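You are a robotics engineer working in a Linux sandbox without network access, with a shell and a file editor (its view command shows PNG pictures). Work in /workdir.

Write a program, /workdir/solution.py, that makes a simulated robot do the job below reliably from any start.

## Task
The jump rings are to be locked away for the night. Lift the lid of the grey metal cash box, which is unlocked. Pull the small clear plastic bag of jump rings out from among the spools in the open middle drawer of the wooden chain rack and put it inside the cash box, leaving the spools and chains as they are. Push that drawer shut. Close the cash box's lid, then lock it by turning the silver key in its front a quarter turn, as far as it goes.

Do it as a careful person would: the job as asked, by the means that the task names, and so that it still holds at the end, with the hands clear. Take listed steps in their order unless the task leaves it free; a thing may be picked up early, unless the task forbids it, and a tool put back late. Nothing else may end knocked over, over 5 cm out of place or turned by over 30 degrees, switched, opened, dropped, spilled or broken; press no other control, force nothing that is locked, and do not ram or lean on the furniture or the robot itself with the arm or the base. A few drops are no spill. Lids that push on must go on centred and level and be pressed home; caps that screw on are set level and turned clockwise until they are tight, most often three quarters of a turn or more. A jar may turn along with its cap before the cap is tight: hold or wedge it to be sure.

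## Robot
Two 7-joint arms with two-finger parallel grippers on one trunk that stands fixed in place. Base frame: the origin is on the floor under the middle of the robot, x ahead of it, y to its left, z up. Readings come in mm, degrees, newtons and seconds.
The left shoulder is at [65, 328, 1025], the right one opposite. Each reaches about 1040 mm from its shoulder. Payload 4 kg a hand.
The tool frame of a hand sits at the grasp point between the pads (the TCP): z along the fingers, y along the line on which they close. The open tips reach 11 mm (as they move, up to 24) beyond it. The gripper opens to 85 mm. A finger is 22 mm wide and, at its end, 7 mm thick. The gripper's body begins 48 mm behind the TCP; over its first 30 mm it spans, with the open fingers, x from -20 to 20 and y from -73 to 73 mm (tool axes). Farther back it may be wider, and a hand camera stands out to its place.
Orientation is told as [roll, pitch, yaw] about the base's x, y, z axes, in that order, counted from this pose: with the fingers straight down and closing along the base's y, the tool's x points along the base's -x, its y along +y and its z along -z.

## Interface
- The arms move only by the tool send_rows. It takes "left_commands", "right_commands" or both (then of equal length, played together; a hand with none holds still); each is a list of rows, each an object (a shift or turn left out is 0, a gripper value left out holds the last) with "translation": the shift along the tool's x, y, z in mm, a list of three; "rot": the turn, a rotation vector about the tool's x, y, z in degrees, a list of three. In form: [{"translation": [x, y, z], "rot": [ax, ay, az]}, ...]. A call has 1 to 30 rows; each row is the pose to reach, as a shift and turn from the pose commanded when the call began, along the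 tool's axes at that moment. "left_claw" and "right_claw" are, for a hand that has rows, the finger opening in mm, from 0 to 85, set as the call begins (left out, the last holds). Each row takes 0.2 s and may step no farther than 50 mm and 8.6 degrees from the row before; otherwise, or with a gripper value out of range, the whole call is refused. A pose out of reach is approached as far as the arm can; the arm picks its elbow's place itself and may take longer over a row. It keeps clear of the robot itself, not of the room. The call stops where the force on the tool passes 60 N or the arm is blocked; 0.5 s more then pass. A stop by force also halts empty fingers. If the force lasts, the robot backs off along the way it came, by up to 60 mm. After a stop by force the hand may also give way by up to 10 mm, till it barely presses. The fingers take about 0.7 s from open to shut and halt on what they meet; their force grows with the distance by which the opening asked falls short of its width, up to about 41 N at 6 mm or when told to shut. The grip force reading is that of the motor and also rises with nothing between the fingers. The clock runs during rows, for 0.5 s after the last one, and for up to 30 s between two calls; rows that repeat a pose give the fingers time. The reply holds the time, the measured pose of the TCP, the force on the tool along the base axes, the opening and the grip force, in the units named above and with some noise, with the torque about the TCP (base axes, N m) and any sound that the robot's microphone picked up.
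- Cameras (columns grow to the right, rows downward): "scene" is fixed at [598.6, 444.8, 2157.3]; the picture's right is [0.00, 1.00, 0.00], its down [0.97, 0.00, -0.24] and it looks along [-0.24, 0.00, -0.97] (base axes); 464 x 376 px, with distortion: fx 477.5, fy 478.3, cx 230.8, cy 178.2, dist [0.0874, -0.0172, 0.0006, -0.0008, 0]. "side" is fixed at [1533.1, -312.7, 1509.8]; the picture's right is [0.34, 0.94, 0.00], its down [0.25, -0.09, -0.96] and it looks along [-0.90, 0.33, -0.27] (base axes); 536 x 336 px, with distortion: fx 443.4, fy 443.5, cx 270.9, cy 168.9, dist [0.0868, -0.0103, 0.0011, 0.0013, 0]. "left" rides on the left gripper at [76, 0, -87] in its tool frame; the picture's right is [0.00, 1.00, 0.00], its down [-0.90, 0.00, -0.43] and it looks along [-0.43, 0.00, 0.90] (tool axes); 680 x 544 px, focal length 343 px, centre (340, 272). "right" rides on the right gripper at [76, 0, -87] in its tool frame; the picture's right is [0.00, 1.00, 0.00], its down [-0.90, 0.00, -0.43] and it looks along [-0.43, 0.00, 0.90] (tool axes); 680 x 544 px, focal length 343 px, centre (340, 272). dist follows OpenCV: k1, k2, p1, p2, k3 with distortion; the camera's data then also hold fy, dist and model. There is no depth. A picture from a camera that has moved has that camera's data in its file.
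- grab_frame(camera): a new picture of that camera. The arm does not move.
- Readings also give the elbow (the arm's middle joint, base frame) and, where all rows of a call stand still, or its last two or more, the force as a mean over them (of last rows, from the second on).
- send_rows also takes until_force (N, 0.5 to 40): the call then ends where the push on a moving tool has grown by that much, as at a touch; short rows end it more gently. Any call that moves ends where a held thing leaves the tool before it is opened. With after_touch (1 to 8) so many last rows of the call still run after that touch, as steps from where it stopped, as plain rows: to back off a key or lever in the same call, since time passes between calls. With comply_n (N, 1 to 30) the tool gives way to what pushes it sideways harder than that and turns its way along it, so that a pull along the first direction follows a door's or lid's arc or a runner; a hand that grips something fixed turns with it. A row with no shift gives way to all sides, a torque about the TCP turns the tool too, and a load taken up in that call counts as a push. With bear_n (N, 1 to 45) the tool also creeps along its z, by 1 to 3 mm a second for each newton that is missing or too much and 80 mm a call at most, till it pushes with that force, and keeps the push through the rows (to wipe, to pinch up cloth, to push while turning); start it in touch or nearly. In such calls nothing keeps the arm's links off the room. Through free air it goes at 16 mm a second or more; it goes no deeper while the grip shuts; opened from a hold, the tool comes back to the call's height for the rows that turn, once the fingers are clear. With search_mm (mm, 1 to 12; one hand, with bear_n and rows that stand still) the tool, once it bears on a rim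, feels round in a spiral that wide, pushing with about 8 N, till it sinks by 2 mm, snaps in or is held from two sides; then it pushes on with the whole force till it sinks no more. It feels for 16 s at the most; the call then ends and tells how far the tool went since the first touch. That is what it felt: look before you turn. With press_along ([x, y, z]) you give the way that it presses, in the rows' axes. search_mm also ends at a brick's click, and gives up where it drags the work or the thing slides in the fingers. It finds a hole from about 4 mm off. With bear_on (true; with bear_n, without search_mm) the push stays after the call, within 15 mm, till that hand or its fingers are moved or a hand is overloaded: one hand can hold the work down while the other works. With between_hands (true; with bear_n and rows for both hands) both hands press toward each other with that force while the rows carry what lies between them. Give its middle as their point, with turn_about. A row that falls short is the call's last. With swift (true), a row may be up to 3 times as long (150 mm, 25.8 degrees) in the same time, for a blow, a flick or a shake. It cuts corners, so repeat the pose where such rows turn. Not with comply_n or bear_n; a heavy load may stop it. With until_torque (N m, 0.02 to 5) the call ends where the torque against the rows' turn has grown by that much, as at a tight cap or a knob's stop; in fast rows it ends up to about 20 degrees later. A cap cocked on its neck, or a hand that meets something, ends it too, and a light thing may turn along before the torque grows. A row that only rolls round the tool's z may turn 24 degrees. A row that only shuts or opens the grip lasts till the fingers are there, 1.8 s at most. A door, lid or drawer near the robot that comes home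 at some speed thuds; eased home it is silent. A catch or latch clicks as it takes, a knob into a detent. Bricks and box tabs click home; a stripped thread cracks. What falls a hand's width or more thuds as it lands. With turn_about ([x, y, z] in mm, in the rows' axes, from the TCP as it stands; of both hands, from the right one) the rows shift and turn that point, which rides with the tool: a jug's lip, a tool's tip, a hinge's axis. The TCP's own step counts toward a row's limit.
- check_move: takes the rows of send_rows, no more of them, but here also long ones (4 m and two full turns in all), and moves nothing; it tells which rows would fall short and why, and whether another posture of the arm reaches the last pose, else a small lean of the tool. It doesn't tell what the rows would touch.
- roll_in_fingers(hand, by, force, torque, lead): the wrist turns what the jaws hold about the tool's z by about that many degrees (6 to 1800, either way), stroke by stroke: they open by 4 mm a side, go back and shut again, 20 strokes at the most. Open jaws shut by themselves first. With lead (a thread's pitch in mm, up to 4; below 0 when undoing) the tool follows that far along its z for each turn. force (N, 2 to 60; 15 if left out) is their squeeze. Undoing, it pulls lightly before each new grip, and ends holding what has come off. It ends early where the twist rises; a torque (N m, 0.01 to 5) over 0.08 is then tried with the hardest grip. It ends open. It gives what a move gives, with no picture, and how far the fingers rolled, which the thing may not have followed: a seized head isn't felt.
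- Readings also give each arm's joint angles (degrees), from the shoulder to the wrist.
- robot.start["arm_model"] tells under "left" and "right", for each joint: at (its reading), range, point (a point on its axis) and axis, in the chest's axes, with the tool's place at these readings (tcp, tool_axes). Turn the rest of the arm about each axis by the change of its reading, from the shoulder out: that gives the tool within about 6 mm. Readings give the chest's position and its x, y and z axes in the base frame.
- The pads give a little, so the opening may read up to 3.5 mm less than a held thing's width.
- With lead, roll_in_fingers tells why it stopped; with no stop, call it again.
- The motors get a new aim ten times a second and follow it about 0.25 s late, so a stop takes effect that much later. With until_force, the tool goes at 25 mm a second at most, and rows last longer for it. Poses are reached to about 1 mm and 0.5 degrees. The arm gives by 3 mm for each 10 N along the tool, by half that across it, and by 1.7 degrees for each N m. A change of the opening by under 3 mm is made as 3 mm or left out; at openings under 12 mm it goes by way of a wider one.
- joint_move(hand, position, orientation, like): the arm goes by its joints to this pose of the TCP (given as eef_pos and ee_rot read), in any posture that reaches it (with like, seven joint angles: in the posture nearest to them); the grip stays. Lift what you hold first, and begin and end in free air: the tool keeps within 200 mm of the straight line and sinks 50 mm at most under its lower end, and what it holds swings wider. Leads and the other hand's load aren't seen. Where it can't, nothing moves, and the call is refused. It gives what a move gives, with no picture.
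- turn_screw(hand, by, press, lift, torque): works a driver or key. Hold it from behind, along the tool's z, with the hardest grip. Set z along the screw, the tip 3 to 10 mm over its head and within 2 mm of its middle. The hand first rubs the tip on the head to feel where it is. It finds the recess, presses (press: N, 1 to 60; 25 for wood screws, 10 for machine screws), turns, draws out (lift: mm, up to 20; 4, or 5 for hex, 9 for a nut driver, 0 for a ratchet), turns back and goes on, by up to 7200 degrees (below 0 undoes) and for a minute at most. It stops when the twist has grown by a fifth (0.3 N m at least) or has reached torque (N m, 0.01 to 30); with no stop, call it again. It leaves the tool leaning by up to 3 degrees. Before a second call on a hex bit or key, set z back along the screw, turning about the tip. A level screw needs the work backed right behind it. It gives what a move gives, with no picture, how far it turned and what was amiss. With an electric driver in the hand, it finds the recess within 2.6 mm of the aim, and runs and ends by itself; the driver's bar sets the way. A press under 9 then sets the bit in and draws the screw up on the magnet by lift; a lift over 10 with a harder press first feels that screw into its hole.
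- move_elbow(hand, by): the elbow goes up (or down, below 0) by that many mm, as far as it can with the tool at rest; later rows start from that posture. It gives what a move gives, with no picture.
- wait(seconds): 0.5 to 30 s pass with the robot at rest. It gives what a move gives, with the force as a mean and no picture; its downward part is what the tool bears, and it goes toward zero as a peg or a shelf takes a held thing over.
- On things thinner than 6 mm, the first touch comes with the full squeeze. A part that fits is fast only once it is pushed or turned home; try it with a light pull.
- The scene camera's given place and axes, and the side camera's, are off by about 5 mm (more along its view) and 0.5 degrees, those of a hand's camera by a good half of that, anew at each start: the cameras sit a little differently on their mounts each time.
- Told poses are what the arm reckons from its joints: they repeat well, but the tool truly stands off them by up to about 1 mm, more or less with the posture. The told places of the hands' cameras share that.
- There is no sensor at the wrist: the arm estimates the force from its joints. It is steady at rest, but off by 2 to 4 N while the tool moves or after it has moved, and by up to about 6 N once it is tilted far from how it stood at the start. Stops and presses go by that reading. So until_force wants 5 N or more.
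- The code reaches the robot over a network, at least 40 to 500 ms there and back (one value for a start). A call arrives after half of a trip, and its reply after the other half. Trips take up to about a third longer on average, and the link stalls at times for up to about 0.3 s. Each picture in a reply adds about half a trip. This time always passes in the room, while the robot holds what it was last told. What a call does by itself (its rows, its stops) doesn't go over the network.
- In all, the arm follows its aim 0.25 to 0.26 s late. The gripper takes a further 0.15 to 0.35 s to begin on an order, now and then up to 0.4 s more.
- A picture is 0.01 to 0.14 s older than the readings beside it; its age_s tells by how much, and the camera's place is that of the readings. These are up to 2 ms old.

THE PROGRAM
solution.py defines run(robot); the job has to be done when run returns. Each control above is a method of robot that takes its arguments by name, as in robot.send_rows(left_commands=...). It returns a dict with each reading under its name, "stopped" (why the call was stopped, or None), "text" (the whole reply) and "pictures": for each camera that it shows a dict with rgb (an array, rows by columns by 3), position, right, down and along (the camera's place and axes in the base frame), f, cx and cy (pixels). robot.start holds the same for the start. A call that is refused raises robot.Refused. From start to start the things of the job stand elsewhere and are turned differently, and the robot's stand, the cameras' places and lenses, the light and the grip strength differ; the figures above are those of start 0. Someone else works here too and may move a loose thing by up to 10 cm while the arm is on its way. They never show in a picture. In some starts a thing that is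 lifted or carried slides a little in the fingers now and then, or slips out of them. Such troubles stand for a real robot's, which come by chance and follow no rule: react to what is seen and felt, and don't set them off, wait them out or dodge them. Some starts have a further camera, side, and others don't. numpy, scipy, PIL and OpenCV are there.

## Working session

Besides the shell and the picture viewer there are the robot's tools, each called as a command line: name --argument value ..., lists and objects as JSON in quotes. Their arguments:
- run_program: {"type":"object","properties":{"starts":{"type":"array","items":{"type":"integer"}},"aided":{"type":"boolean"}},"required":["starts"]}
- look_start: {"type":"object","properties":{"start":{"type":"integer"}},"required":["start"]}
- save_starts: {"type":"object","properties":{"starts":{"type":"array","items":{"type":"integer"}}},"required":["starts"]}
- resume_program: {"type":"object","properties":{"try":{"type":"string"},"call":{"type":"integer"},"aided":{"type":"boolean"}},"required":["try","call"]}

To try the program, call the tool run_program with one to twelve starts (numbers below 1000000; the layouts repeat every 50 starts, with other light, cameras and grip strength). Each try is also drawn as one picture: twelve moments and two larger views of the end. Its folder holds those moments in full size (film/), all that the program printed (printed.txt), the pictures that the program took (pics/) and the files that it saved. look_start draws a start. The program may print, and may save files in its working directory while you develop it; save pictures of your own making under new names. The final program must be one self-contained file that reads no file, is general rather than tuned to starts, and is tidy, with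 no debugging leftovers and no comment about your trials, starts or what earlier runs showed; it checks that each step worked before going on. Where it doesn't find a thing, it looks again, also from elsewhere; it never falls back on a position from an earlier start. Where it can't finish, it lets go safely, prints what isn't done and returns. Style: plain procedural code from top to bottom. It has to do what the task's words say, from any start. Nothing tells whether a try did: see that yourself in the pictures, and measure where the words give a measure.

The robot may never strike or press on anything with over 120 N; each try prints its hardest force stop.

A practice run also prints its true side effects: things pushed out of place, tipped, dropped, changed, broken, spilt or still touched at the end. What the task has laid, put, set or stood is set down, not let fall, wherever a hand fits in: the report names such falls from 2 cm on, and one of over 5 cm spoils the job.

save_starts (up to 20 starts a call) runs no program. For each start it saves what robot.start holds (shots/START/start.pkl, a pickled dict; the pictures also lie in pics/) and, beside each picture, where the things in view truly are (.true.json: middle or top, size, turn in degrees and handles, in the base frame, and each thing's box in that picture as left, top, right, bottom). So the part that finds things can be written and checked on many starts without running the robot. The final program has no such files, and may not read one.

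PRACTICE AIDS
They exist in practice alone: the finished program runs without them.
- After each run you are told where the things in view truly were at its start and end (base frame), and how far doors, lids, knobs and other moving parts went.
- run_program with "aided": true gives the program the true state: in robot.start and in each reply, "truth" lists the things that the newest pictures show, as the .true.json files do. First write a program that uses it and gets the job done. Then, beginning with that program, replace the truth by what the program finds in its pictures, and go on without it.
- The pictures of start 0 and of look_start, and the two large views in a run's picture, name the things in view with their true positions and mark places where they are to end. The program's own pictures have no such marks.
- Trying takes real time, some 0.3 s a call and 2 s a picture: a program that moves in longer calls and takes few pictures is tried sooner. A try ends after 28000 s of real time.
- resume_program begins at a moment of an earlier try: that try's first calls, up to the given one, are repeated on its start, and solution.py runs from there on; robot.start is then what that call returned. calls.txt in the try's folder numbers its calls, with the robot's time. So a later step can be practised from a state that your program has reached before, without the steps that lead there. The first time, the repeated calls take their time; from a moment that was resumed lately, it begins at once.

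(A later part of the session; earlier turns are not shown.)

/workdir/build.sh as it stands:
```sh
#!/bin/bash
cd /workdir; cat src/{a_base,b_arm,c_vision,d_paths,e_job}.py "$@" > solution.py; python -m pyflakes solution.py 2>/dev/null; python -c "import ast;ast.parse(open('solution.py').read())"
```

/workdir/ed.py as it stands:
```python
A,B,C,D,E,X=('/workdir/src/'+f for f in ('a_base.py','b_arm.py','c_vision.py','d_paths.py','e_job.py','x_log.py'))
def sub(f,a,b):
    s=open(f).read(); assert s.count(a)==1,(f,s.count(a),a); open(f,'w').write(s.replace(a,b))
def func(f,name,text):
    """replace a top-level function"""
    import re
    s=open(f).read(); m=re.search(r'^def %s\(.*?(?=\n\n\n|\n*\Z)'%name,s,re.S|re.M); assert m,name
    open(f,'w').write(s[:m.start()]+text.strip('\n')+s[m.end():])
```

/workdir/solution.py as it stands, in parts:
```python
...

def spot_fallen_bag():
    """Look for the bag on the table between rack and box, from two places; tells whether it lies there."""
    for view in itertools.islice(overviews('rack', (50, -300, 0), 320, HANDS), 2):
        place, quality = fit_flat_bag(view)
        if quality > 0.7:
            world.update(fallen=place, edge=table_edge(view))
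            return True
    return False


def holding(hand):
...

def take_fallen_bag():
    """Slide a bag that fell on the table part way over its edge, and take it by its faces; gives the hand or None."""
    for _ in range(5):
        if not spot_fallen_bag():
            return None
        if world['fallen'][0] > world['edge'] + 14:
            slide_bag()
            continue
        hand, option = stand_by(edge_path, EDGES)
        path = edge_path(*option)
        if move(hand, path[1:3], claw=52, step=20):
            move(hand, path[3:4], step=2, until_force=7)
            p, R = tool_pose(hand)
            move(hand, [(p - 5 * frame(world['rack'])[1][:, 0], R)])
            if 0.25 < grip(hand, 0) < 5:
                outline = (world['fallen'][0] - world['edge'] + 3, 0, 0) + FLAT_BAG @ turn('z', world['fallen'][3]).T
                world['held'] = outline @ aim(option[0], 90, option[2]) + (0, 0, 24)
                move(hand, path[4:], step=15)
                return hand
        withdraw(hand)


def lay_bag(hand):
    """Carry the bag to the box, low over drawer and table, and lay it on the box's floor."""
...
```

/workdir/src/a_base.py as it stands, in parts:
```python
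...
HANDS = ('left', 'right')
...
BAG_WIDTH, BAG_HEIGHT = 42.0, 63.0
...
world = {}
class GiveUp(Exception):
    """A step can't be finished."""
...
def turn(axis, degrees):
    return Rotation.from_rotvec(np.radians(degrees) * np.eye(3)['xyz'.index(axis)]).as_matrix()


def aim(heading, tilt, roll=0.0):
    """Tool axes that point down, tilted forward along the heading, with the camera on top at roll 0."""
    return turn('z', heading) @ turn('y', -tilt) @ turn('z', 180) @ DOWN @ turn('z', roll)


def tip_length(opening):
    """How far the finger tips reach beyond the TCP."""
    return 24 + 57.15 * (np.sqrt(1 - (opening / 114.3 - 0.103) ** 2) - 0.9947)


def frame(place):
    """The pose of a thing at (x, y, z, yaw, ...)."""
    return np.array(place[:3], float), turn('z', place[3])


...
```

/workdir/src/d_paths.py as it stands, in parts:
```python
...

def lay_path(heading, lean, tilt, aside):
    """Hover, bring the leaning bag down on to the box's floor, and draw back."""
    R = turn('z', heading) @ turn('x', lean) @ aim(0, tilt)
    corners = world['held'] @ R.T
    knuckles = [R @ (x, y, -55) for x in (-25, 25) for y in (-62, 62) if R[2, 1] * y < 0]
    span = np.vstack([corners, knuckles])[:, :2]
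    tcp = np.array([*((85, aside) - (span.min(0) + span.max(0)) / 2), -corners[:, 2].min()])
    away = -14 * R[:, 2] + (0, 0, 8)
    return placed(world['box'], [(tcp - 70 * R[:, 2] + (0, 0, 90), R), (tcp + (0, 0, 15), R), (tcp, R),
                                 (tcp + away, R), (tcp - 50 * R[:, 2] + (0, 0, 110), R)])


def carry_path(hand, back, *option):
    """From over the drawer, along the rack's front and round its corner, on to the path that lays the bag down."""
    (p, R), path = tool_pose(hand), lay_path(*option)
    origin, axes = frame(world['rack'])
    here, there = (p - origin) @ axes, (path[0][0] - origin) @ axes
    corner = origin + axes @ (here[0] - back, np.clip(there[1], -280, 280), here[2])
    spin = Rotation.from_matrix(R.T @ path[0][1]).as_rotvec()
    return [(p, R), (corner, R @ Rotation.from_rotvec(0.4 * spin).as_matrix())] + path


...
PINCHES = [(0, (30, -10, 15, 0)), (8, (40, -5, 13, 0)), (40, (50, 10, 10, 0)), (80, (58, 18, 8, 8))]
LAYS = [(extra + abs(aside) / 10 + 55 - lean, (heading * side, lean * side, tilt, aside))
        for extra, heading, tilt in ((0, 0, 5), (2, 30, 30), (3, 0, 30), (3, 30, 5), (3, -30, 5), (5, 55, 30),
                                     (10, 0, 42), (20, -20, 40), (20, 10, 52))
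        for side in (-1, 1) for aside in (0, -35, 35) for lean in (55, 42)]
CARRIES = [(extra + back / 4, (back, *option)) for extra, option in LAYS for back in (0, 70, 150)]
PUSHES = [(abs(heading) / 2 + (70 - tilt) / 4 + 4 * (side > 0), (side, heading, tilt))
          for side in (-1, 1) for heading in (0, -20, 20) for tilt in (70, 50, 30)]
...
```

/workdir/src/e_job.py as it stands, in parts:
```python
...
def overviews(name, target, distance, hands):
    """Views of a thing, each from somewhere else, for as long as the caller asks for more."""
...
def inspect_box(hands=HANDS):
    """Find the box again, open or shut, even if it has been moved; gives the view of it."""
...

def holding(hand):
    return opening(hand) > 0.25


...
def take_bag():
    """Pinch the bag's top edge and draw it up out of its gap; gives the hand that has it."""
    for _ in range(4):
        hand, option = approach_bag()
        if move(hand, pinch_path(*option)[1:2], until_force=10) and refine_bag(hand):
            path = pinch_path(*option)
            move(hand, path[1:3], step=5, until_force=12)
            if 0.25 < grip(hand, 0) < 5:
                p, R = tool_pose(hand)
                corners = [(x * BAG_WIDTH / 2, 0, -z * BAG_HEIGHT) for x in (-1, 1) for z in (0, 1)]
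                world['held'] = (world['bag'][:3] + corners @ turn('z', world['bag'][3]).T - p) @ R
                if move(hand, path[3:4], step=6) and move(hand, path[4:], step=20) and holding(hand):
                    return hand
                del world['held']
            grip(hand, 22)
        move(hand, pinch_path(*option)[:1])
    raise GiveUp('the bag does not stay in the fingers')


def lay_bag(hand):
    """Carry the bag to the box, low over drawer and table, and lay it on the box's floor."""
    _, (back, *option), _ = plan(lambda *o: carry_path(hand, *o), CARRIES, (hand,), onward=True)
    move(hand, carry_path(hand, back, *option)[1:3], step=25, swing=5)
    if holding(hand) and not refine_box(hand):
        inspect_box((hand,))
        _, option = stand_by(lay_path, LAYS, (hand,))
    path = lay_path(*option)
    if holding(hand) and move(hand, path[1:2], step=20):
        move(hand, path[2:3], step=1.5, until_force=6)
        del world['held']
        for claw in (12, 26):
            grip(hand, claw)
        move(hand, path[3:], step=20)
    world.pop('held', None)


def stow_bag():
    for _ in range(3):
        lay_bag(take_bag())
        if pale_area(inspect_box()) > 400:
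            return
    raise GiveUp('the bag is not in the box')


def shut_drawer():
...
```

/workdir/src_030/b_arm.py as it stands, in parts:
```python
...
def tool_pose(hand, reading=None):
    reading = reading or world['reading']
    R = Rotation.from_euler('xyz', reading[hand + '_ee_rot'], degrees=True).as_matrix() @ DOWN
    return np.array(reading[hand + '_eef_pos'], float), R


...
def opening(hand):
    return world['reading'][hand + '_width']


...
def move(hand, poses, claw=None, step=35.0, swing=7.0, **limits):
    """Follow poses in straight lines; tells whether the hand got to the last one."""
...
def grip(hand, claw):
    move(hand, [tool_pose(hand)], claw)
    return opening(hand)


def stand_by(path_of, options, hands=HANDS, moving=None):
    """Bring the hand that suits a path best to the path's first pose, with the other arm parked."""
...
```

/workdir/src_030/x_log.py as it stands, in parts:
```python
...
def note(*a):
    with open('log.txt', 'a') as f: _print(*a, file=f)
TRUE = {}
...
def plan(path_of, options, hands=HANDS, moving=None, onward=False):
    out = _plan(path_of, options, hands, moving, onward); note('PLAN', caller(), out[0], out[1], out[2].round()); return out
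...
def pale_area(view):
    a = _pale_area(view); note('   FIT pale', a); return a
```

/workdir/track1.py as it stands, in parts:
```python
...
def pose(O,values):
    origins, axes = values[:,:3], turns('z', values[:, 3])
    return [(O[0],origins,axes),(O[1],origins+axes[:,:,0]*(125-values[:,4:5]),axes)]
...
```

View /workdir/v/a.png

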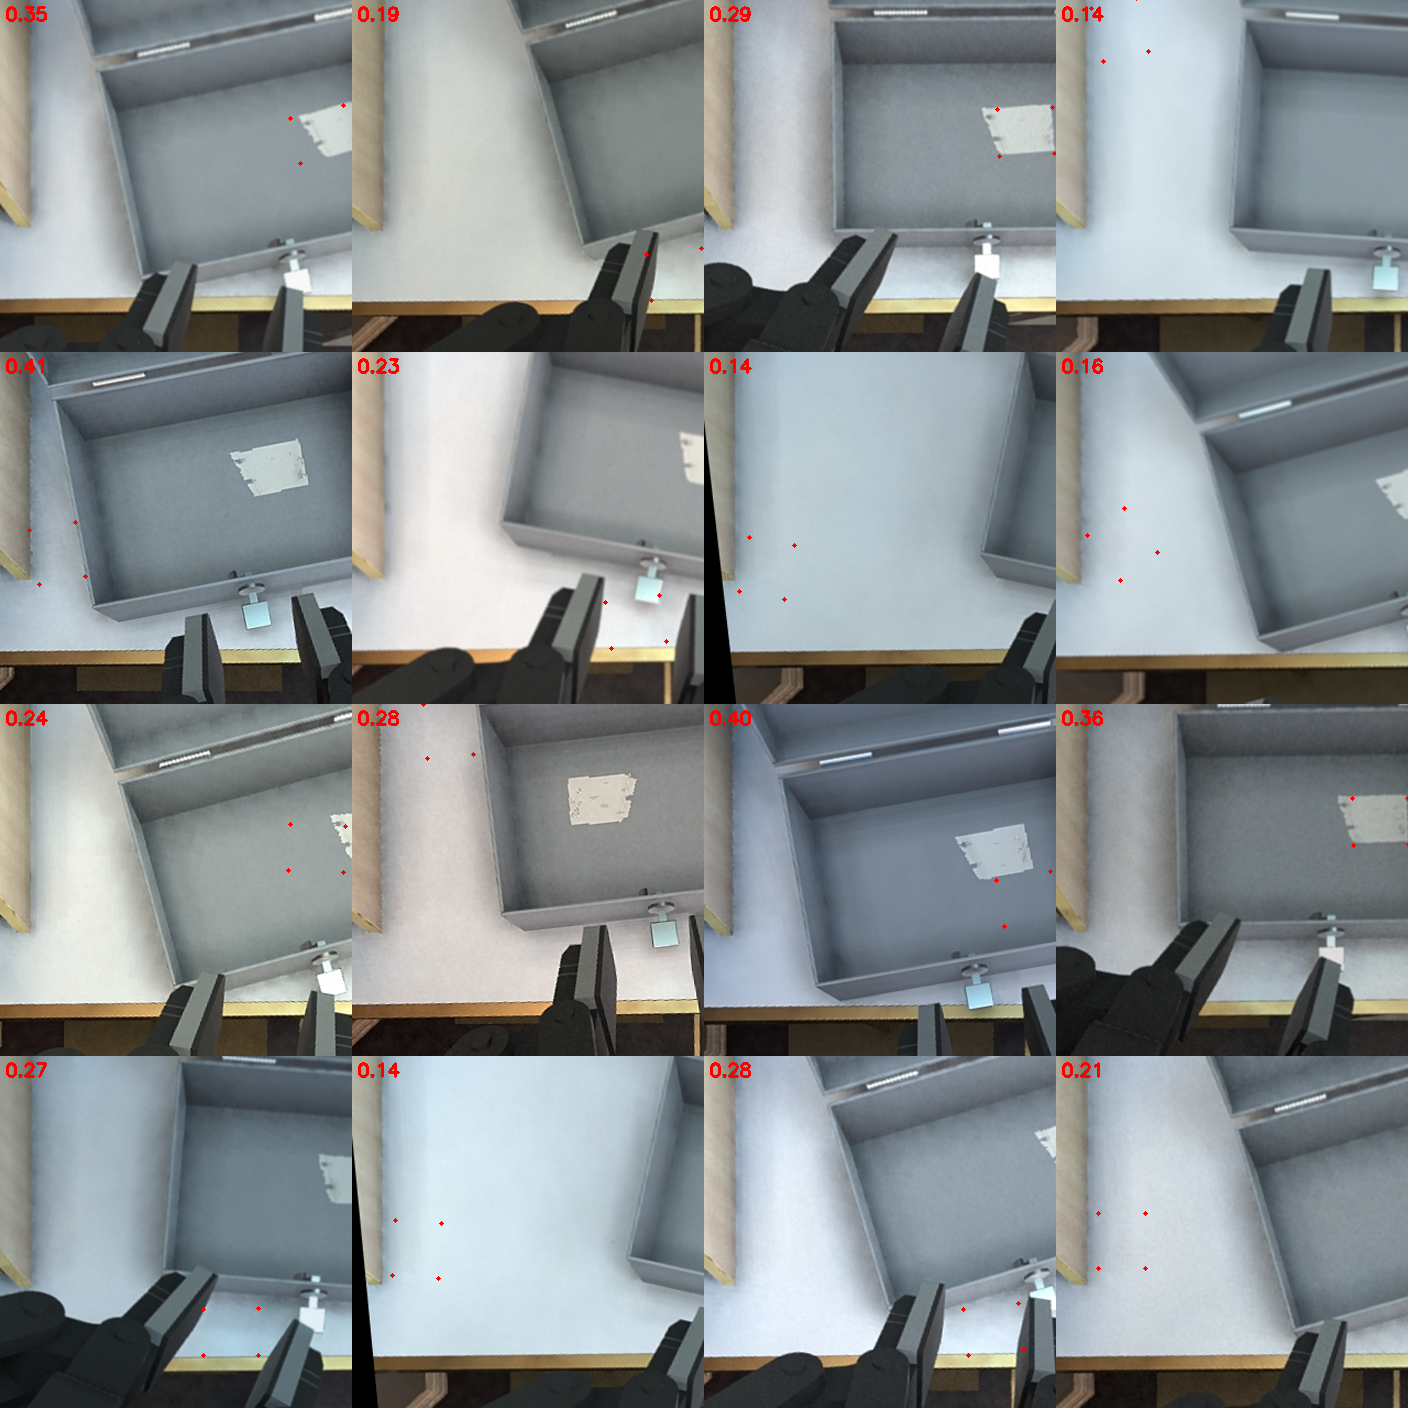

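```bash
cd /workdir; cat > _e.py <<'EOF'
from ed import *
sub(D,'''def lay_path(''','''def nip_path(way, tilt):
    """Hover, stand over the fallen bag with a finger beside each long edge, and feel for the table."""
    R = aim(world['bag'][3] + way, tilt)
    tcp = world['bag'][:3] + 11 * np.sign(tilt) * R[:, 0] - tip_length(54) * R[:, 2]
    return [(tcp + (0, 0, z), R) for z in (110, 10, -6)]


def lay_path(''')
sub(D,"""    knuckles = [R @ (x, y, -55) for x in (-25, 25) for y in (-62, 62) if R[2, 1] * y < 0]
""","""    knuckles = [R @ (x, 62 * -np.sign(lean), -55) for x in (-25, 25)]
""")
sub(D,"np.clip(there[1], -280, 280), here[2])","np.clip(there[1], min(here[1], -280), 280), here[2])")
sub(D,"""CARRIES = [(extra + back / 4, (back, *option)) for extra, option in LAYS for back in (0, 70, 150)]
""","")
sub(D,"LAYS = [","NIPS = [(abs(tilt - 20) / 4, (way, tilt)) for way in (0, 180) for tilt in (20, 8, 35, -8, -20)]\nLAYS = [")
sub(E,'''def holding(hand):''','''def spot_fallen_bag():
    """Look for the bag on the table between rack and box, from two places; tells whether it lies there."""
    for view in itertools.islice(overviews('rack', (50, -300, 0), 320, HANDS), 2):
        world['bag'], quality = fit_fallen_bag(view)
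        if quality > 0.38:
            return True
    return False


def holding(hand):''')
sub(E,"draw it up out of its gap; gives the hand that has it.","draw it up out of its gap; gives the hand that has it and ways to lay it down.")
sub(E,"""holding(hand):
                    return hand
""","""holding(hand):
                    return hand, LAYS
""")
sub(E,'''def lay_bag(hand):''','''def take_fallen_bag():
    """If the bag has fallen on the table, nip it lightly by its long edges and lift it flat."""
    for _ in range(6):
        if not spot_fallen_bag():
            return None
        hand, (way, tilt) = stand_by(nip_path, NIPS)
        path = nip_path(way, tilt)
        if move(hand, path[1:2], claw=54, until_force=10):
            move(hand, path[2:], step=1.5, until_force=6)
            for claw in (45, 39.5):
                p, R = tool_pose(hand)
                move(hand, [(p, R)] * 8, claw, bear_n=5, press_along=(-R[2]).tolist())
            if move(hand, path[1:2], step=3) and world['reading'][hand + '_grasp_force'] > 1.5:
                corners = [(x * BAG_HEIGHT / 2, y * BAG_WIDTH / 2, 0) for x in (-1, 1) for y in (-1, 1)]
                world['held'] = (world['bag'][:3] + corners @ turn('z', world['bag'][3]).T - p) @ R
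                move(hand, path[:1], step=15)
                return hand, [(0, (heading, 0, tilt, 0)) for heading in range(0, 360, 20)]
        grip(hand, 54)
        move(hand, path[:1])
    return None


def lay_bag(hand, lays):''')
sub(E,"""    _, (back, *option), _ = plan(lambda *o: carry_path(hand, *o), CARRIES, (hand,), onward=True)
""","""    carries = [(extra + back / 4, (back, *option)) for extra, option in lays for back in (0, 70, 150)]
    _, (back, *option), _ = plan(lambda *o: carry_path(hand, *o), carries, (hand,), onward=True)
""")
sub(E,"stand_by(lay_path, LAYS, (hand,))","stand_by(lay_path, lays, (hand,))")
sub(E,"""        for claw in (12, 26):
            grip(hand, claw)
""","""        for wider in (11, 14):
            grip(hand, opening(hand) + wider)
""")
func(E,'stow_bag','''
def stow_bag():
    for attempt in range(4):
        lay_bag(*(attempt and take_fallen_bag() or take_bag()))
        if pale_area(inspect_box()) > 400:
            return
    raise GiveUp('the bag is not in the box')
''')
EOF
python _e.py; python - <<'EOF'
from dev import *
for lean in (42,-42):
    R=turn('z',30)@turn('x',lean)@aim(0,30); print(lean,[y for y in (-62,62) if R[2,1]*y<0], 62*-np.sign(lean))
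EOF
cat > src/z_drop.py <<'EOF'

_lay_bag, _fit_flat = lay_bag, fit_fallen_bag
def fit_fallen_bag(view):
    place, q = _fit_flat(view); o, A = frame(world['rack']); g = TRUE['g']
    note('   FIT flat', (place[:3] - o) @ A, round(place[3] - world['rack'][3]), 'q %.2f' % q, 'err', (place[:3] - g[0]) @ turn('z', place[3]), round((place[3] - g[1] + 180) % 180 - 90, 1)); return place, q
DROPPED = []
def lay_bag(hand, lays):
    if DROPPED: return _lay_bag(hand, lays)
    DROPPED.append(1); rng = np.random.default_rng(int(world['reading']['clock'] * 1000))
    o, A = frame(world['rack']); b = world['box']; wall = ((b[:3] + turn('z', b[3]) @ (40, 125, 0) - o) @ A)[1]
    spot = o + A @ (rng.uniform(20, 50), min(-255, (wall - 209) / 2 + rng.uniform(-15, 15)), 0)
    def path(heading, lean, tilt):
        R = turn('z', world['rack'][3] + heading) @ turn('x', lean) @ aim(0, tilt); c = world['held'] @ R.T
        t = spot - np.r_[c.mean(0)[:2], c[:, 2].min() - 6]; return [(t + (0, 0, 200) - 50 * A[:, 0], R), (t + (0, 0, 60), R), (t, R)]
    _, op = stand_by(path, [(rng.uniform(0, 25), (h, l, t)) for h in (-30, 0, 30, 60) for l in (0, 20, -20) for t in (15, 35)], (hand,))
    move(hand, path(*op)[1:], step=25); del world['held']
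    grip(hand, 14); world['robot'].wait(seconds=1); move(hand, path(*op)[1::-1])
def shut_drawer(): raise GiveUp('test ends')
def let_go(): pass
EOF
./build.sh src/x_log.py src/z_drop.py; cat > fl.sh <<'EOF'
for d in runs/$1_*; do echo == $d; sed -n '/PLAN stow_bag\/lay_bag/,$p' $d/log.txt | sed 's/ q \[[^]]*\]//; s/stow_bag\///; s/take_fallen_bag/tfb/;s/the commanded pose.*//;s/stopped in row//; s/the force on the tool changed by as much as was asked/touch/; s/\[[-0-9. ]*\]$//' | grep "FIT flat\|PLAN tfb/stand\|PLAN lay\|FIT pale\|\['\|REFUS\|PLAN take_bag" | cut -c1-150; done
EOF
```

```text
42 [62] -62
-42 [-62] 62
```

run_program --starts '[237,242,249,243,255,289]' --aided true

```text
start 237: the program crashed; ended at 146 s after 49 calls; force stops 0; side effects: small bag of jump rings was let fall 3 cm into its place; picture: runs/035_start237/film.png
truly, at the start (base frame, mm): cash box lid middle [658.0, -146.0, 1016.0], turned to -0.0 degrees (shut 0.0, open 105.0); small bag of jump rings middle [610.0, 400.0, 1111.0], turned 31.0 degrees; middle chain drawer middle [571.0, 359.0, 1106.0], slid to 125.0 (shut 0.0, open 125.0); cash box key middle [570.0, -165.0, 969.0], turned to 90.0 degrees (shut 0.0, open 90.0); gold rolo chain middle [529.0, 393.0, 1124.0]; blue enamel chain middle [529.0, 275.0, 1124.0]; green bead chain middle [529.0, 255.0, 1123.0]; gold wheat chain middle [530.0, 415.0, 1127.0]; right looped gold chain middle [532.0, 294.0, 1064.0]; left looped gold chain middle [532.0, 418.0, 1062.0]; fine gold chain middle [529.0, 494.0, 1124.0]; green enamel chain spool middle [596.0, 371.0, 1102.0], turned -90.0 degrees; red enamel chain spool middle [596.0, 302.0, 1109.0], turned -90.0 degrees; gold rolo chain spool middle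 [595.0, 407.0, 1102.0], turned -90.0 degrees; garnet bead chain spool middle [595.0, 229.0, 1102.0], turned -90.0 degrees; gold cable chain spool middle [596.0, 441.0, 1102.0], turned -90.0 degrees
truly, at the end (base frame, mm): cash box lid middle [785.0, -109.0, 1075.0], turned to 105.0 degrees (shut 0.0, open 105.0); small bag of jump rings middle [593.0, 33.0, 940.0], turned -16.0 degrees; cash box top [665.0, -142.0, 943.0], turned -74.0 degrees; middle chain drawer middle [571.0, 359.0, 1106.0], slid to 125.0 (shut 0.0, open 125.0); cash box key middle [571.0, -166.0, 969.0], turned to 90.0 degrees (shut 0.0, open 90.0); garnet bead chain middle [529.0, 196.0, 1124.0]; cash box middle [659.0, -144.0, 966.0], turned -74.0 degrees; antique gold rope chain spool middle [667.0, 222.0, 976.0], turned -90.0 degrees; garnet bead chain spool middle [595.0, 229.0, 1102.0], turned -90.0 degrees; pink bead chain spool middle [630.0, 247.0, 1102.0], turned -90.0 degrees; rose gold cable chain spool middle [699.0, 263.0, 976.0], turned -90.0 degrees; tagged empty spool middle [628.0, 282.0, 1102.0], turned -90.0 degrees; red enamel chain spool middle [596.0, 302.0, 1109.0], turned -90.0 degrees; silver disc chain spool middle [667.0, 305.0, 976.0], turned -90.0 degrees; empty spool middle [628.0, 316.0, 1102.0], turned -90.0 degrees; large gold paperclip chain middle [690.0, 199.0, 1248.0]
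truly, parts that move: cash box lid turns from 0 (shut) to 105 (open) degrees: -0 at the start, -0 to 105 on the way, 105 at the end; middle chain drawer slides from 0 (shut) to 125 (open) mm: 125 at the start, 125 to 125 on the way, 125 at the end; cash box key turns from 0 (shut) to 90 (open) degrees: 90 at the start, 90 to 90 on the way, 90 at the end; welder power key slides from 0 (shut) to 2 (open) mm: -0 at the start, -0 to -0 on the way, -0 at the end; top chain drawer slides from 0 (shut) to 125 (open) mm: 0 at the start, 0 to 0 on the way, 0 at the end
Traceback (most recent call last):
  File "solution.py", line 1053, in run
    def run(robot): _run(Logged(robot)); note('END cpu %.0f' % time.process_time(), TRUE)
                    ~~~~^^^^^^^^^^^^^^^
  File "solution.py", line 1000, in run
    steps[0][1]()
    ~~~~~~~~~~~^^
  File "solution.py", line 893, in stow_bag
    lay_bag(*(attempt and take_fallen_bag() or take_bag()))
    ~~~~~~~^^^^^^^^^^^^^^^^^^^^^^^^^^^^^^^^^^^^^^^^^^^^^^^^
  File "solution.py", line 1085, in lay_bag
    grip(hand, 14); world['robot'].wait(seconds=1); move(hand, path(*op)[1::-1])
                                                               ~~~~^^^^^
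  File "solution.py", line 1081, in path
    R = turn('z', world['rack'][3] + heading) @ turn('x', lean) @ aim(0, tilt); c = world['held'] @ R.T
                                                                                    ~~~~~^^^^^^^^
KeyError: 'held'

start 242: the program crashed; ended at 131 s after 47 calls; force stops 0; side effects: small bag of jump rings was let fall 3 cm into its place; picture: runs/035_start242/film.png
truly, at the start (base frame, mm): cash box lid middle [722.0, -330.0, 1016.0], turned to -0.0 degrees (shut 0.0, open 105.0); small bag of jump rings middle [660.0, 300.0, 1111.0], turned 31.0 degrees; middle chain drawer middle [621.0, 259.0, 1106.0], slid to 125.0 (shut 0.0, open 125.0); cash box key middle [632.0, -327.0, 969.0], turned to 90.0 degrees (shut 0.0, open 90.0); gold ring chain middle [580.0, 354.0, 1125.0]; gold figaro chain middle [580.0, 273.0, 1125.0]; left looped gold chain middle [582.0, 318.0, 1062.0]; green bead chain middle [579.0, 155.0, 1123.0]; gold cable chain spool middle [646.0, 341.0, 1102.0], turned -90.0 degrees; gold rolo chain spool middle [645.0, 307.0, 1102.0], turned -90.0 degrees; gold ring chain spool middle [650.0, 373.0, 1102.0], turned -90.0 degrees; green enamel chain spool middle [646.0, 271.0, 1102.0], turned -90.0 degrees; gold bar chain spool middle [644.0, 410.0, 1102.0], turned -90.0 degrees; red enamel chain spool middle [646.0, 202.0, 1109.0], turned -90.0 degrees; gold wheat chain spool middle [678.0, 325.0, 1102.0], turned -90.0 degrees; short empty spool middle [677.0, 357.0, 1093.0], turned -90.0 degrees
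truly, at the end (base frame, mm): cash box lid middle [855.0, -328.0, 1075.0], turned to 105.0 degrees (shut 0.0, open 105.0); small bag of jump rings middle [647.0, -81.0, 940.0], turned 10.0 degrees; cash box top [730.0, -329.0, 943.0], turned -89.0 degrees; middle chain drawer middle [621.0, 259.0, 1106.0], slid to 125.0 (shut 0.0, open 125.0); cash box key middle [633.0, -327.0, 969.0], turned to 90.0 degrees (shut 0.0, open 90.0); antique gold rope chain spool middle [717.0, 122.0, 976.0], turned -90.0 degrees; garnet bead chain spool middle [645.0, 129.0, 1102.0], turned -90.0 degrees; pink bead chain spool middle [680.0, 147.0, 1102.0], turned -90.0 degrees; rose gold cable chain spool middle [749.0, 163.0, 976.0], turned -90.0 degrees; cash box middle [723.0, -329.0, 966.0], turned -89.0 degrees; looped rose gold chain middle [749.0, 116.0, 1172.0]; tagged empty spool middle [678.0, 182.0, 1102.0], turned -90.0 degrees; red enamel chain spool middle [646.0, 202.0, 1109.0], turned -90.0 degrees; silver disc chain spool middle [717.0, 205.0, 976.0], turned -90.0 degrees; empty spool middle [678.0, 216.0, 1102.0], turned -90.0 degrees; large gold paperclip chain middle [740.0, 99.0, 1248.0]
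truly, parts that move: cash box lid turns from 0 (shut) to 105 (open) degrees: -0 at the start, -0 to 105 on the way, 105 at the end; middle chain drawer slides from 0 (shut) to 125 (open) mm: 125 at the start, 125 to 125 on the way, 125 at the end; cash box key turns from 0 (shut) to 90 (open) degrees: 90 at the start, 90 to 90 on the way, 90 at the end; welder power key slides from 0 (shut) to 2 (open) mm: -0 at the start, -0 to -0 on the way, -0 at the end; weld energy dial turns from 0 (shut) to 90 (open) degrees: 0 at the start, 0 to 0 on the way, 0 at the end
Traceback (most recent call last):
  File "solution.py", line 1053, in run
    def run(robot): _run(Logged(robot)); note('END cpu %.0f' % time.process_time(), TRUE)
                    ~~~~^^^^^^^^^^^^^^^
  File "solution.py", line 1000, in run
    steps[0][1]()
    ~~~~~~~~~~~^^
  File "solution.py", line 893, in stow_bag
    lay_bag(*(attempt and take_fallen_bag() or take_bag()))
    ~~~~~~~^^^^^^^^^^^^^^^^^^^^^^^^^^^^^^^^^^^^^^^^^^^^^^^^
  File "solution.py", line 1085, in lay_bag
    grip(hand, 14); world['robot'].wait(seconds=1); move(hand, path(*op)[1::-1])
                                                               ~~~~^^^^^
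  File "solution.py", line 1081, in path
    R = turn('z', world['rack'][3] + heading) @ turn('x', lean) @ aim(0, tilt); c = world['held'] @ R.T
                                                                                    ~~~~~^^^^^^^^
KeyError: 'held'

start 249: the program crashed; ended at 132 s after 48 calls; force stops 0; side effects: small bag of jump rings was let fall 4 cm into its place; picture: runs/035_start249/film.png
truly, at the start (base frame, mm): cash box lid middle [696.0, -178.0, 1016.0], turned to -0.0 degrees (shut 0.0, open 105.0); small bag of jump rings middle [610.0, 350.0, 1111.0], turned 31.0 degrees; middle chain drawer middle [571.0, 309.0, 1106.0], slid to 125.0 (shut 0.0, open 125.0); cash box key middle [607.0, -195.0, 969.0], turned to 90.0 degrees (shut 0.0, open 90.0); gold rolo chain middle [529.0, 343.0, 1124.0]; gold figaro chain middle [530.0, 323.0, 1125.0]; gold wheat chain middle [530.0, 365.0, 1127.0]; green enamel chain middle [530.0, 304.0, 1126.0]; gold paperclip chain middle [530.0, 285.0, 1127.0]; gold ring chain middle [530.0, 404.0, 1125.0]; rainbow enamel chain middle [530.0, 265.0, 1127.0]; left looped gold chain middle [532.0, 368.0, 1062.0]; gold bar chain middle [529.0, 423.0, 1124.0]; red enamel chain middle [530.0, 245.0, 1125.0]; right looped gold chain middle [532.0, 244.0, 1064.0]; gold rolo chain spool middle [595.0, 357.0, 1102.0], turned -90.0 degrees
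truly, at the end (base frame, mm): cash box lid middle [824.0, -145.0, 1075.0], turned to 105.0 degrees (shut 0.0, open 105.0); small bag of jump rings middle [605.0, 27.0, 940.0], turned 29.0 degrees; cash box top [703.0, -174.0, 943.0], turned -76.0 degrees; middle chain drawer middle [571.0, 309.0, 1106.0], slid to 125.0 (shut 0.0, open 125.0); cash box key middle [608.0, -195.0, 969.0], turned to 90.0 degrees (shut 0.0, open 90.0); antique gold rope chain spool middle [667.0, 172.0, 976.0], turned -90.0 degrees; garnet bead chain spool middle [595.0, 179.0, 1102.0], turned -90.0 degrees; pink bead chain spool middle [630.0, 197.0, 1102.0], turned -90.0 degrees; cash box middle [697.0, -176.0, 966.0], turned -76.0 degrees; rose gold cable chain spool middle [699.0, 213.0, 976.0], turned -90.0 degrees; tagged empty spool middle [628.0, 232.0, 1102.0], turned -90.0 degrees; looped rose gold chain middle [699.0, 166.0, 1172.0]; red enamel chain spool middle [596.0, 252.0, 1109.0], turned -90.0 degrees; silver disc chain spool middle [667.0, 255.0, 976.0], turned -90.0 degrees; empty spool middle [628.0, 266.0, 1102.0], turned -90.0 degrees; large gold paperclip chain middle [690.0, 149.0, 1248.0]
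truly, parts that move: cash box lid turns from 0 (shut) to 105 (open) degrees: -0 at the start, -0 to 105 on the way, 105 at the end; middle chain drawer slides from 0 (shut) to 125 (open) mm: 125 at the start, 125 to 125 on the way, 125 at the end; cash box key turns from 0 (shut) to 90 (open) degrees: 90 at the start, 90 to 90 on the way, 90 at the end; welder power key slides from 0 (shut) to 2 (open) mm: -0 at the start, -0 to -0 on the way, -0 at the end; top chain drawer slides from 0 (shut) to 125 (open) mm: 0 at the start, 0 to 0 on the way, 0 at the end
Traceback (most recent call last):
  File "solution.py", line 1053, in run
    def run(robot): _run(Logged(robot)); note('END cpu %.0f' % time.process_time(), TRUE)
                    ~~~~^^^^^^^^^^^^^^^
  File "solution.py", line 1000, in run
    steps[0][1]()
    ~~~~~~~~~~~^^
  File "solution.py", line 893, in stow_bag
    lay_bag(*(attempt and take_fallen_bag() or take_bag()))
    ~~~~~~~^^^^^^^^^^^^^^^^^^^^^^^^^^^^^^^^^^^^^^^^^^^^^^^^
  File "solution.py", line 1085, in lay_bag
    grip(hand, 14); world['robot'].wait(seconds=1); move(hand, path(*op)[1::-1])
                                                               ~~~~^^^^^
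  File "solution.py", line 1081, in path
    R = turn('z', world['rack'][3] + heading) @ turn('x', lean) @ aim(0, tilt); c = world['held'] @ R.T
                                                                                    ~~~~~^^^^^^^^
KeyError: 'held'

start 243: the program crashed; ended at 142 s after 49 calls; force stops 0; side effects: small bag of jump rings was let fall 3 cm into its place; picture: runs/035_start243/film.png
truly, at the start (base frame, mm): cash box lid middle [660.0, -163.0, 1016.0], turned to -0.0 degrees (shut 0.0, open 105.0); small bag of jump rings middle [610.0, 400.0, 1111.0], turned 31.0 degrees; middle chain drawer middle [571.0, 359.0, 1106.0], slid to 125.0 (shut 0.0, open 125.0); cash box key middle [571.0, -154.0, 969.0], turned to 90.0 degrees (shut 0.0, open 90.0); gold paperclip chain middle [530.0, 335.0, 1127.0]; green enamel chain middle [530.0, 354.0, 1126.0]; rainbow enamel chain middle [530.0, 315.0, 1127.0]; gold figaro chain middle [530.0, 373.0, 1125.0]; red enamel chain middle [530.0, 295.0, 1125.0]; gold rolo chain middle [529.0, 393.0, 1124.0]; blue enamel chain middle [529.0, 275.0, 1124.0]; green bead chain middle [529.0, 255.0, 1123.0]; gold wheat chain middle [530.0, 415.0, 1127.0]; right looped gold chain middle [532.0, 294.0, 1064.0]; pink bead chain middle [529.0, 236.0, 1124.0]; left looped gold chain middle [532.0, 418.0, 1062.0]
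truly, at the end (base frame, mm): cash box lid middle [793.0, -170.0, 1075.0], turned to 105.0 degrees (shut 0.0, open 105.0); small bag of jump rings middle [620.0, 85.0, 940.0], turned 29.0 degrees; cash box top [669.0, -163.0, 943.0], turned -93.0 degrees; middle chain drawer middle [571.0, 359.0, 1106.0], slid to 125.0 (shut 0.0, open 125.0); cash box key middle [571.0, -154.0, 969.0], turned to 90.0 degrees (shut 0.0, open 90.0); antique gold rope chain spool middle [667.0, 222.0, 976.0], turned -90.0 degrees; garnet bead chain spool middle [595.0, 229.0, 1102.0], turned -90.0 degrees; pink bead chain spool middle [630.0, 247.0, 1102.0], turned -90.0 degrees; rose gold cable chain spool middle [699.0, 263.0, 976.0], turned -90.0 degrees; tagged empty spool middle [628.0, 282.0, 1102.0], turned -90.0 degrees; looped rose gold chain middle [699.0, 216.0, 1172.0]; red enamel chain spool middle [596.0, 302.0, 1109.0], turned -90.0 degrees; silver disc chain spool middle [667.0, 305.0, 976.0], turned -90.0 degrees; cash box middle [662.0, -162.0, 966.0], turned -93.0 degrees; empty spool middle [628.0, 316.0, 1102.0], turned -90.0 degrees; gold paperclip chain spool middle [629.0, 354.0, 1102.0], turned -90.0 degrees
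truly, parts that move: cash box lid turns from 0 (shut) to 105 (open) degrees: -0 at the start, -0 to 105 on the way, 105 at the end; middle chain drawer slides from 0 (shut) to 125 (open) mm: 125 at the start, 125 to 125 on the way, 125 at the end; cash box key turns from 0 (shut) to 90 (open) degrees: 90 at the start, 90 to 90 on the way, 90 at the end; welder power key slides from 0 (shut) to 2 (open) mm: -0 at the start, -0 to -0 on the way, -0 at the end; top chain drawer slides from 0 (shut) to 125 (open) mm: 0 at the start, 0 to 0 on the way, 0 at the end
Traceback (most recent call last):
  File "solution.py", line 1053, in run
    def run(robot): _run(Logged(robot)); note('END cpu %.0f' % time.process_time(), TRUE)
                    ~~~~^^^^^^^^^^^^^^^
  File "solution.py", line 1000, in run
    steps[0][1]()
    ~~~~~~~~~~~^^
  File "solution.py", line 893, in stow_bag
    lay_bag(*(attempt and take_fallen_bag() or take_bag()))
    ~~~~~~~^^^^^^^^^^^^^^^^^^^^^^^^^^^^^^^^^^^^^^^^^^^^^^^^
  File "solution.py", line 1085, in lay_bag
    grip(hand, 14); world['robot'].wait(seconds=1); move(hand, path(*op)[1::-1])
                                                               ~~~~^^^^^
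  File "solution.py", line 1081, in path
    R = turn('z', world['rack'][3] + heading) @ turn('x', lean) @ aim(0, tilt); c = world['held'] @ R.T
                                                                                    ~~~~~^^^^^^^^
KeyError: 'held'

start 255: the program crashed; ended at 157 s after 64 calls; force stops 0; side effects: none; picture: runs/035_start255/film.png
truly, at the start (base frame, mm): cash box lid middle [717.0, -237.0, 1016.0], turned to -0.0 degrees (shut 0.0, open 105.0); small bag of jump rings middle [660.0, 300.0, 1111.0], turned 31.0 degrees; middle chain drawer middle [621.0, 259.0, 1106.0], slid to 125.0 (shut 0.0, open 125.0); cash box key middle [627.0, -246.0, 969.0], turned to 90.0 degrees (shut 0.0, open 90.0); left looped gold chain middle [582.0, 318.0, 1062.0]; green bead chain middle [579.0, 155.0, 1123.0]; gold cable chain spool middle [646.0, 341.0, 1102.0], turned -90.0 degrees; gold rolo chain spool middle [645.0, 307.0, 1102.0], turned -90.0 degrees; gold ring chain spool middle [650.0, 373.0, 1102.0], turned -90.0 degrees; green enamel chain spool middle [646.0, 271.0, 1102.0], turned -90.0 degrees; gold bar chain spool middle [644.0, 410.0, 1102.0], turned -90.0 degrees; red enamel chain spool middle [646.0, 202.0, 1109.0], turned -90.0 degrees; gold wheat chain spool middle [678.0, 325.0, 1102.0], turned -90.0 degrees; short empty spool middle [677.0, 357.0, 1093.0], turned -90.0 degrees; fine gold chain spool middle [675.0, 391.0, 1104.0], turned -90.0 degrees; gold figaro chain spool middle [676.0, 290.0, 1102.0], turned -90.0 degrees
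truly, at the end (base frame, mm): cash box lid middle [847.0, -217.0, 1075.0], turned to 105.0 degrees (shut 0.0, open 105.0); small bag of jump rings middle [639.0, -27.0, 940.0], turned 32.0 degrees; cash box top [724.0, -235.0, 943.0], turned -81.0 degrees; middle chain drawer middle [621.0, 259.0, 1106.0], slid to 125.0 (shut 0.0, open 125.0); cash box key middle [627.0, -246.0, 969.0], turned to 90.0 degrees (shut 0.0, open 90.0); antique gold rope chain spool middle [717.0, 122.0, 976.0], turned -90.0 degrees; garnet bead chain spool middle [645.0, 129.0, 1102.0], turned -90.0 degrees; pink bead chain spool middle [680.0, 147.0, 1102.0], turned -90.0 degrees; cash box middle [717.0, -236.0, 966.0], turned -81.0 degrees; rose gold cable chain spool middle [749.0, 163.0, 976.0], turned -90.0 degrees; tagged empty spool middle [678.0, 182.0, 1102.0], turned -90.0 degrees; blue enamel chain middle [579.0, 175.0, 1124.0]; looped rose gold chain middle [749.0, 116.0, 1172.0]; red enamel chain spool middle [646.0, 202.0, 1109.0], turned -90.0 degrees; red enamel chain middle [580.0, 195.0, 1125.0]; silver disc chain spool middle [717.0, 205.0, 976.0], turned -90.0 degrees
truly, parts that move: cash box lid turns from 0 (shut) to 105 (open) degrees: -0 at the start, -0 to 105 on the way, 105 at the end; middle chain drawer slides from 0 (shut) to 125 (open) mm: 125 at the start, 125 to 125 on the way, 125 at the end; cash box key turns from 0 (shut) to 90 (open) degrees: 90 at the start, 90 to 90 on the way, 90 at the end; welder power key slides from 0 (shut) to 2 (open) mm: -0 at the start, -0 to -0 on the way, -0 at the end; top chain drawer slides from 0 (shut) to 125 (open) mm: 0 at the start, 0 to 0 on the way, 0 at the end; bottom chain drawer slides from 0 (shut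) to 125 (open) mm: 0 at the start, 0 to 0 on the way, 0 at the end
Traceback (most recent call last):
  File "solution.py", line 1053, in run
    def run(robot): _run(Logged(robot)); note('END cpu %.0f' % time.process_time(), TRUE)
                    ~~~~^^^^^^^^^^^^^^^
  File "solution.py", line 1000, in run
    steps[0][1]()
    ~~~~~~~~~~~^^
  File "solution.py", line 893, in stow_bag
    lay_bag(*(attempt and take_fallen_bag() or take_bag()))
    ~~~~~~~^^^^^^^^^^^^^^^^^^^^^^^^^^^^^^^^^^^^^^^^^^^^^^^^
  File "solution.py", line 1085, in lay_bag
    grip(hand, 14); world['robot'].wait(seconds=1); move(hand, path(*op)[1::-1])
                                                               ~~~~^^^^^
  File "solution.py", line 1081, in path
    R = turn('z', world['rack'][3] + heading) @ turn('x', lean) @ aim(0, tilt); c = world['held'] @ R.T
                                                                                    ~~~~~^^^^^^^^
KeyError: 'held'

start 289: the program crashed; ended at 156 s after 49 calls; force stops 0; side effects: zip bag on the floor; picture: runs/035_start289/film.png
truly, at the start (base frame, mm): cash box lid middle [563.0, -371.0, 1016.0], turned to -0.0 degrees (shut 0.0, open 105.0); small bag of jump rings middle [891.0, 28.0, 1111.0], turned -14.0 degrees; middle chain drawer middle [834.0, 27.0, 1106.0], slid to 125.0 (shut 0.0, open 125.0); cash box key middle [514.0, -296.0, 969.0], turned to 90.0 degrees (shut 0.0, open 90.0); cash box middle [565.0, -371.0, 966.0], turned -143.0 degrees; welding stylus middle [419.0, -624.0, 948.0], turned -135.0 degrees; spare gold rope chain spool middle [509.0, -622.0, 962.0], turned -135.0 degrees; copper earth plate middle [317.0, -728.0, 946.0], turned -135.0 degrees
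truly, at the end (base frame, mm): cash box lid middle [642.0, -478.0, 1075.0], turned to 105.0 degrees (shut 0.0, open 105.0); small bag of jump rings middle [361.0, 97.0, 0.0], turned 40.0 degrees; cash box top [569.0, -377.0, 943.0], turned -143.0 degrees; middle chain drawer middle [834.0, 27.0, 1106.0], slid to 125.0 (shut 0.0, open 125.0); cash box key middle [514.0, -296.0, 969.0], turned to 90.0 degrees (shut 0.0, open 90.0); antique gold rope chain spool middle [805.0, -138.0, 976.0], turned -135.0 degrees; garnet bead chain spool middle [759.0, -82.0, 1102.0], turned -135.0 degrees; pink bead chain spool middle [797.0, -94.0, 1102.0], turned -135.0 degrees; rose gold cable chain spool middle [857.0, -132.0, 976.0], turned -135.0 degrees; cash box middle [565.0, -371.0, 966.0], turned -143.0 degrees; tagged empty spool middle [820.0, -68.0, 1102.0], turned -135.0 degrees; green bead chain middle [732.0, -17.0, 1123.0]; silver disc chain spool middle [864.0, -80.0, 976.0], turned -135.0 degrees; red enamel chain spool middle [812.0, -31.0, 1109.0], turned -135.0 degrees; blue enamel chain middle [746.0, -3.0, 1124.0]; empty spool middle [845.0, -44.0, 1102.0], turned -135.0 degrees
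truly, parts that move: cash box lid turns from 0 (shut) to 105 (open) degrees: -0 at the start, -0 to 105 on the way, 105 at the end; middle chain drawer slides from 0 (shut) to 125 (open) mm: 125 at the start, 125 to 125 on the way, 125 at the end; cash box key turns from 0 (shut) to 90 (open) degrees: 90 at the start, 90 to 90 on the way, 90 at the end; welder power key slides from 0 (shut) to 2 (open) mm: -0 at the start, -0 to -0 on the way, -0 at the end
Traceback (most recent call last):
  File "solution.py", line 1053, in run
    def run(robot): _run(Logged(robot)); note('END cpu %.0f' % time.process_time(), TRUE)
                    ~~~~^^^^^^^^^^^^^^^
  File "solution.py", line 1000, in run
    steps[0][1]()
    ~~~~~~~~~~~^^
  File "solution.py", line 893, in stow_bag
    lay_bag(*(attempt and take_fallen_bag() or take_bag()))
    ~~~~~~~^^^^^^^^^^^^^^^^^^^^^^^^^^^^^^^^^^^^^^^^^^^^^^^^
  File "solution.py", line 1085, in lay_bag
    grip(hand, 14); world['robot'].wait(seconds=1); move(hand, path(*op)[1::-1])
                                                               ~~~~^^^^^
  File "solution.py", line 1081, in path
    R = turn('z', world['rack'][3] + heading) @ turn('x', lean) @ aim(0, tilt); c = world['held'] @ R.T
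                                                                                    ~~~~~^^^^^^^^
KeyError: 'held'
```

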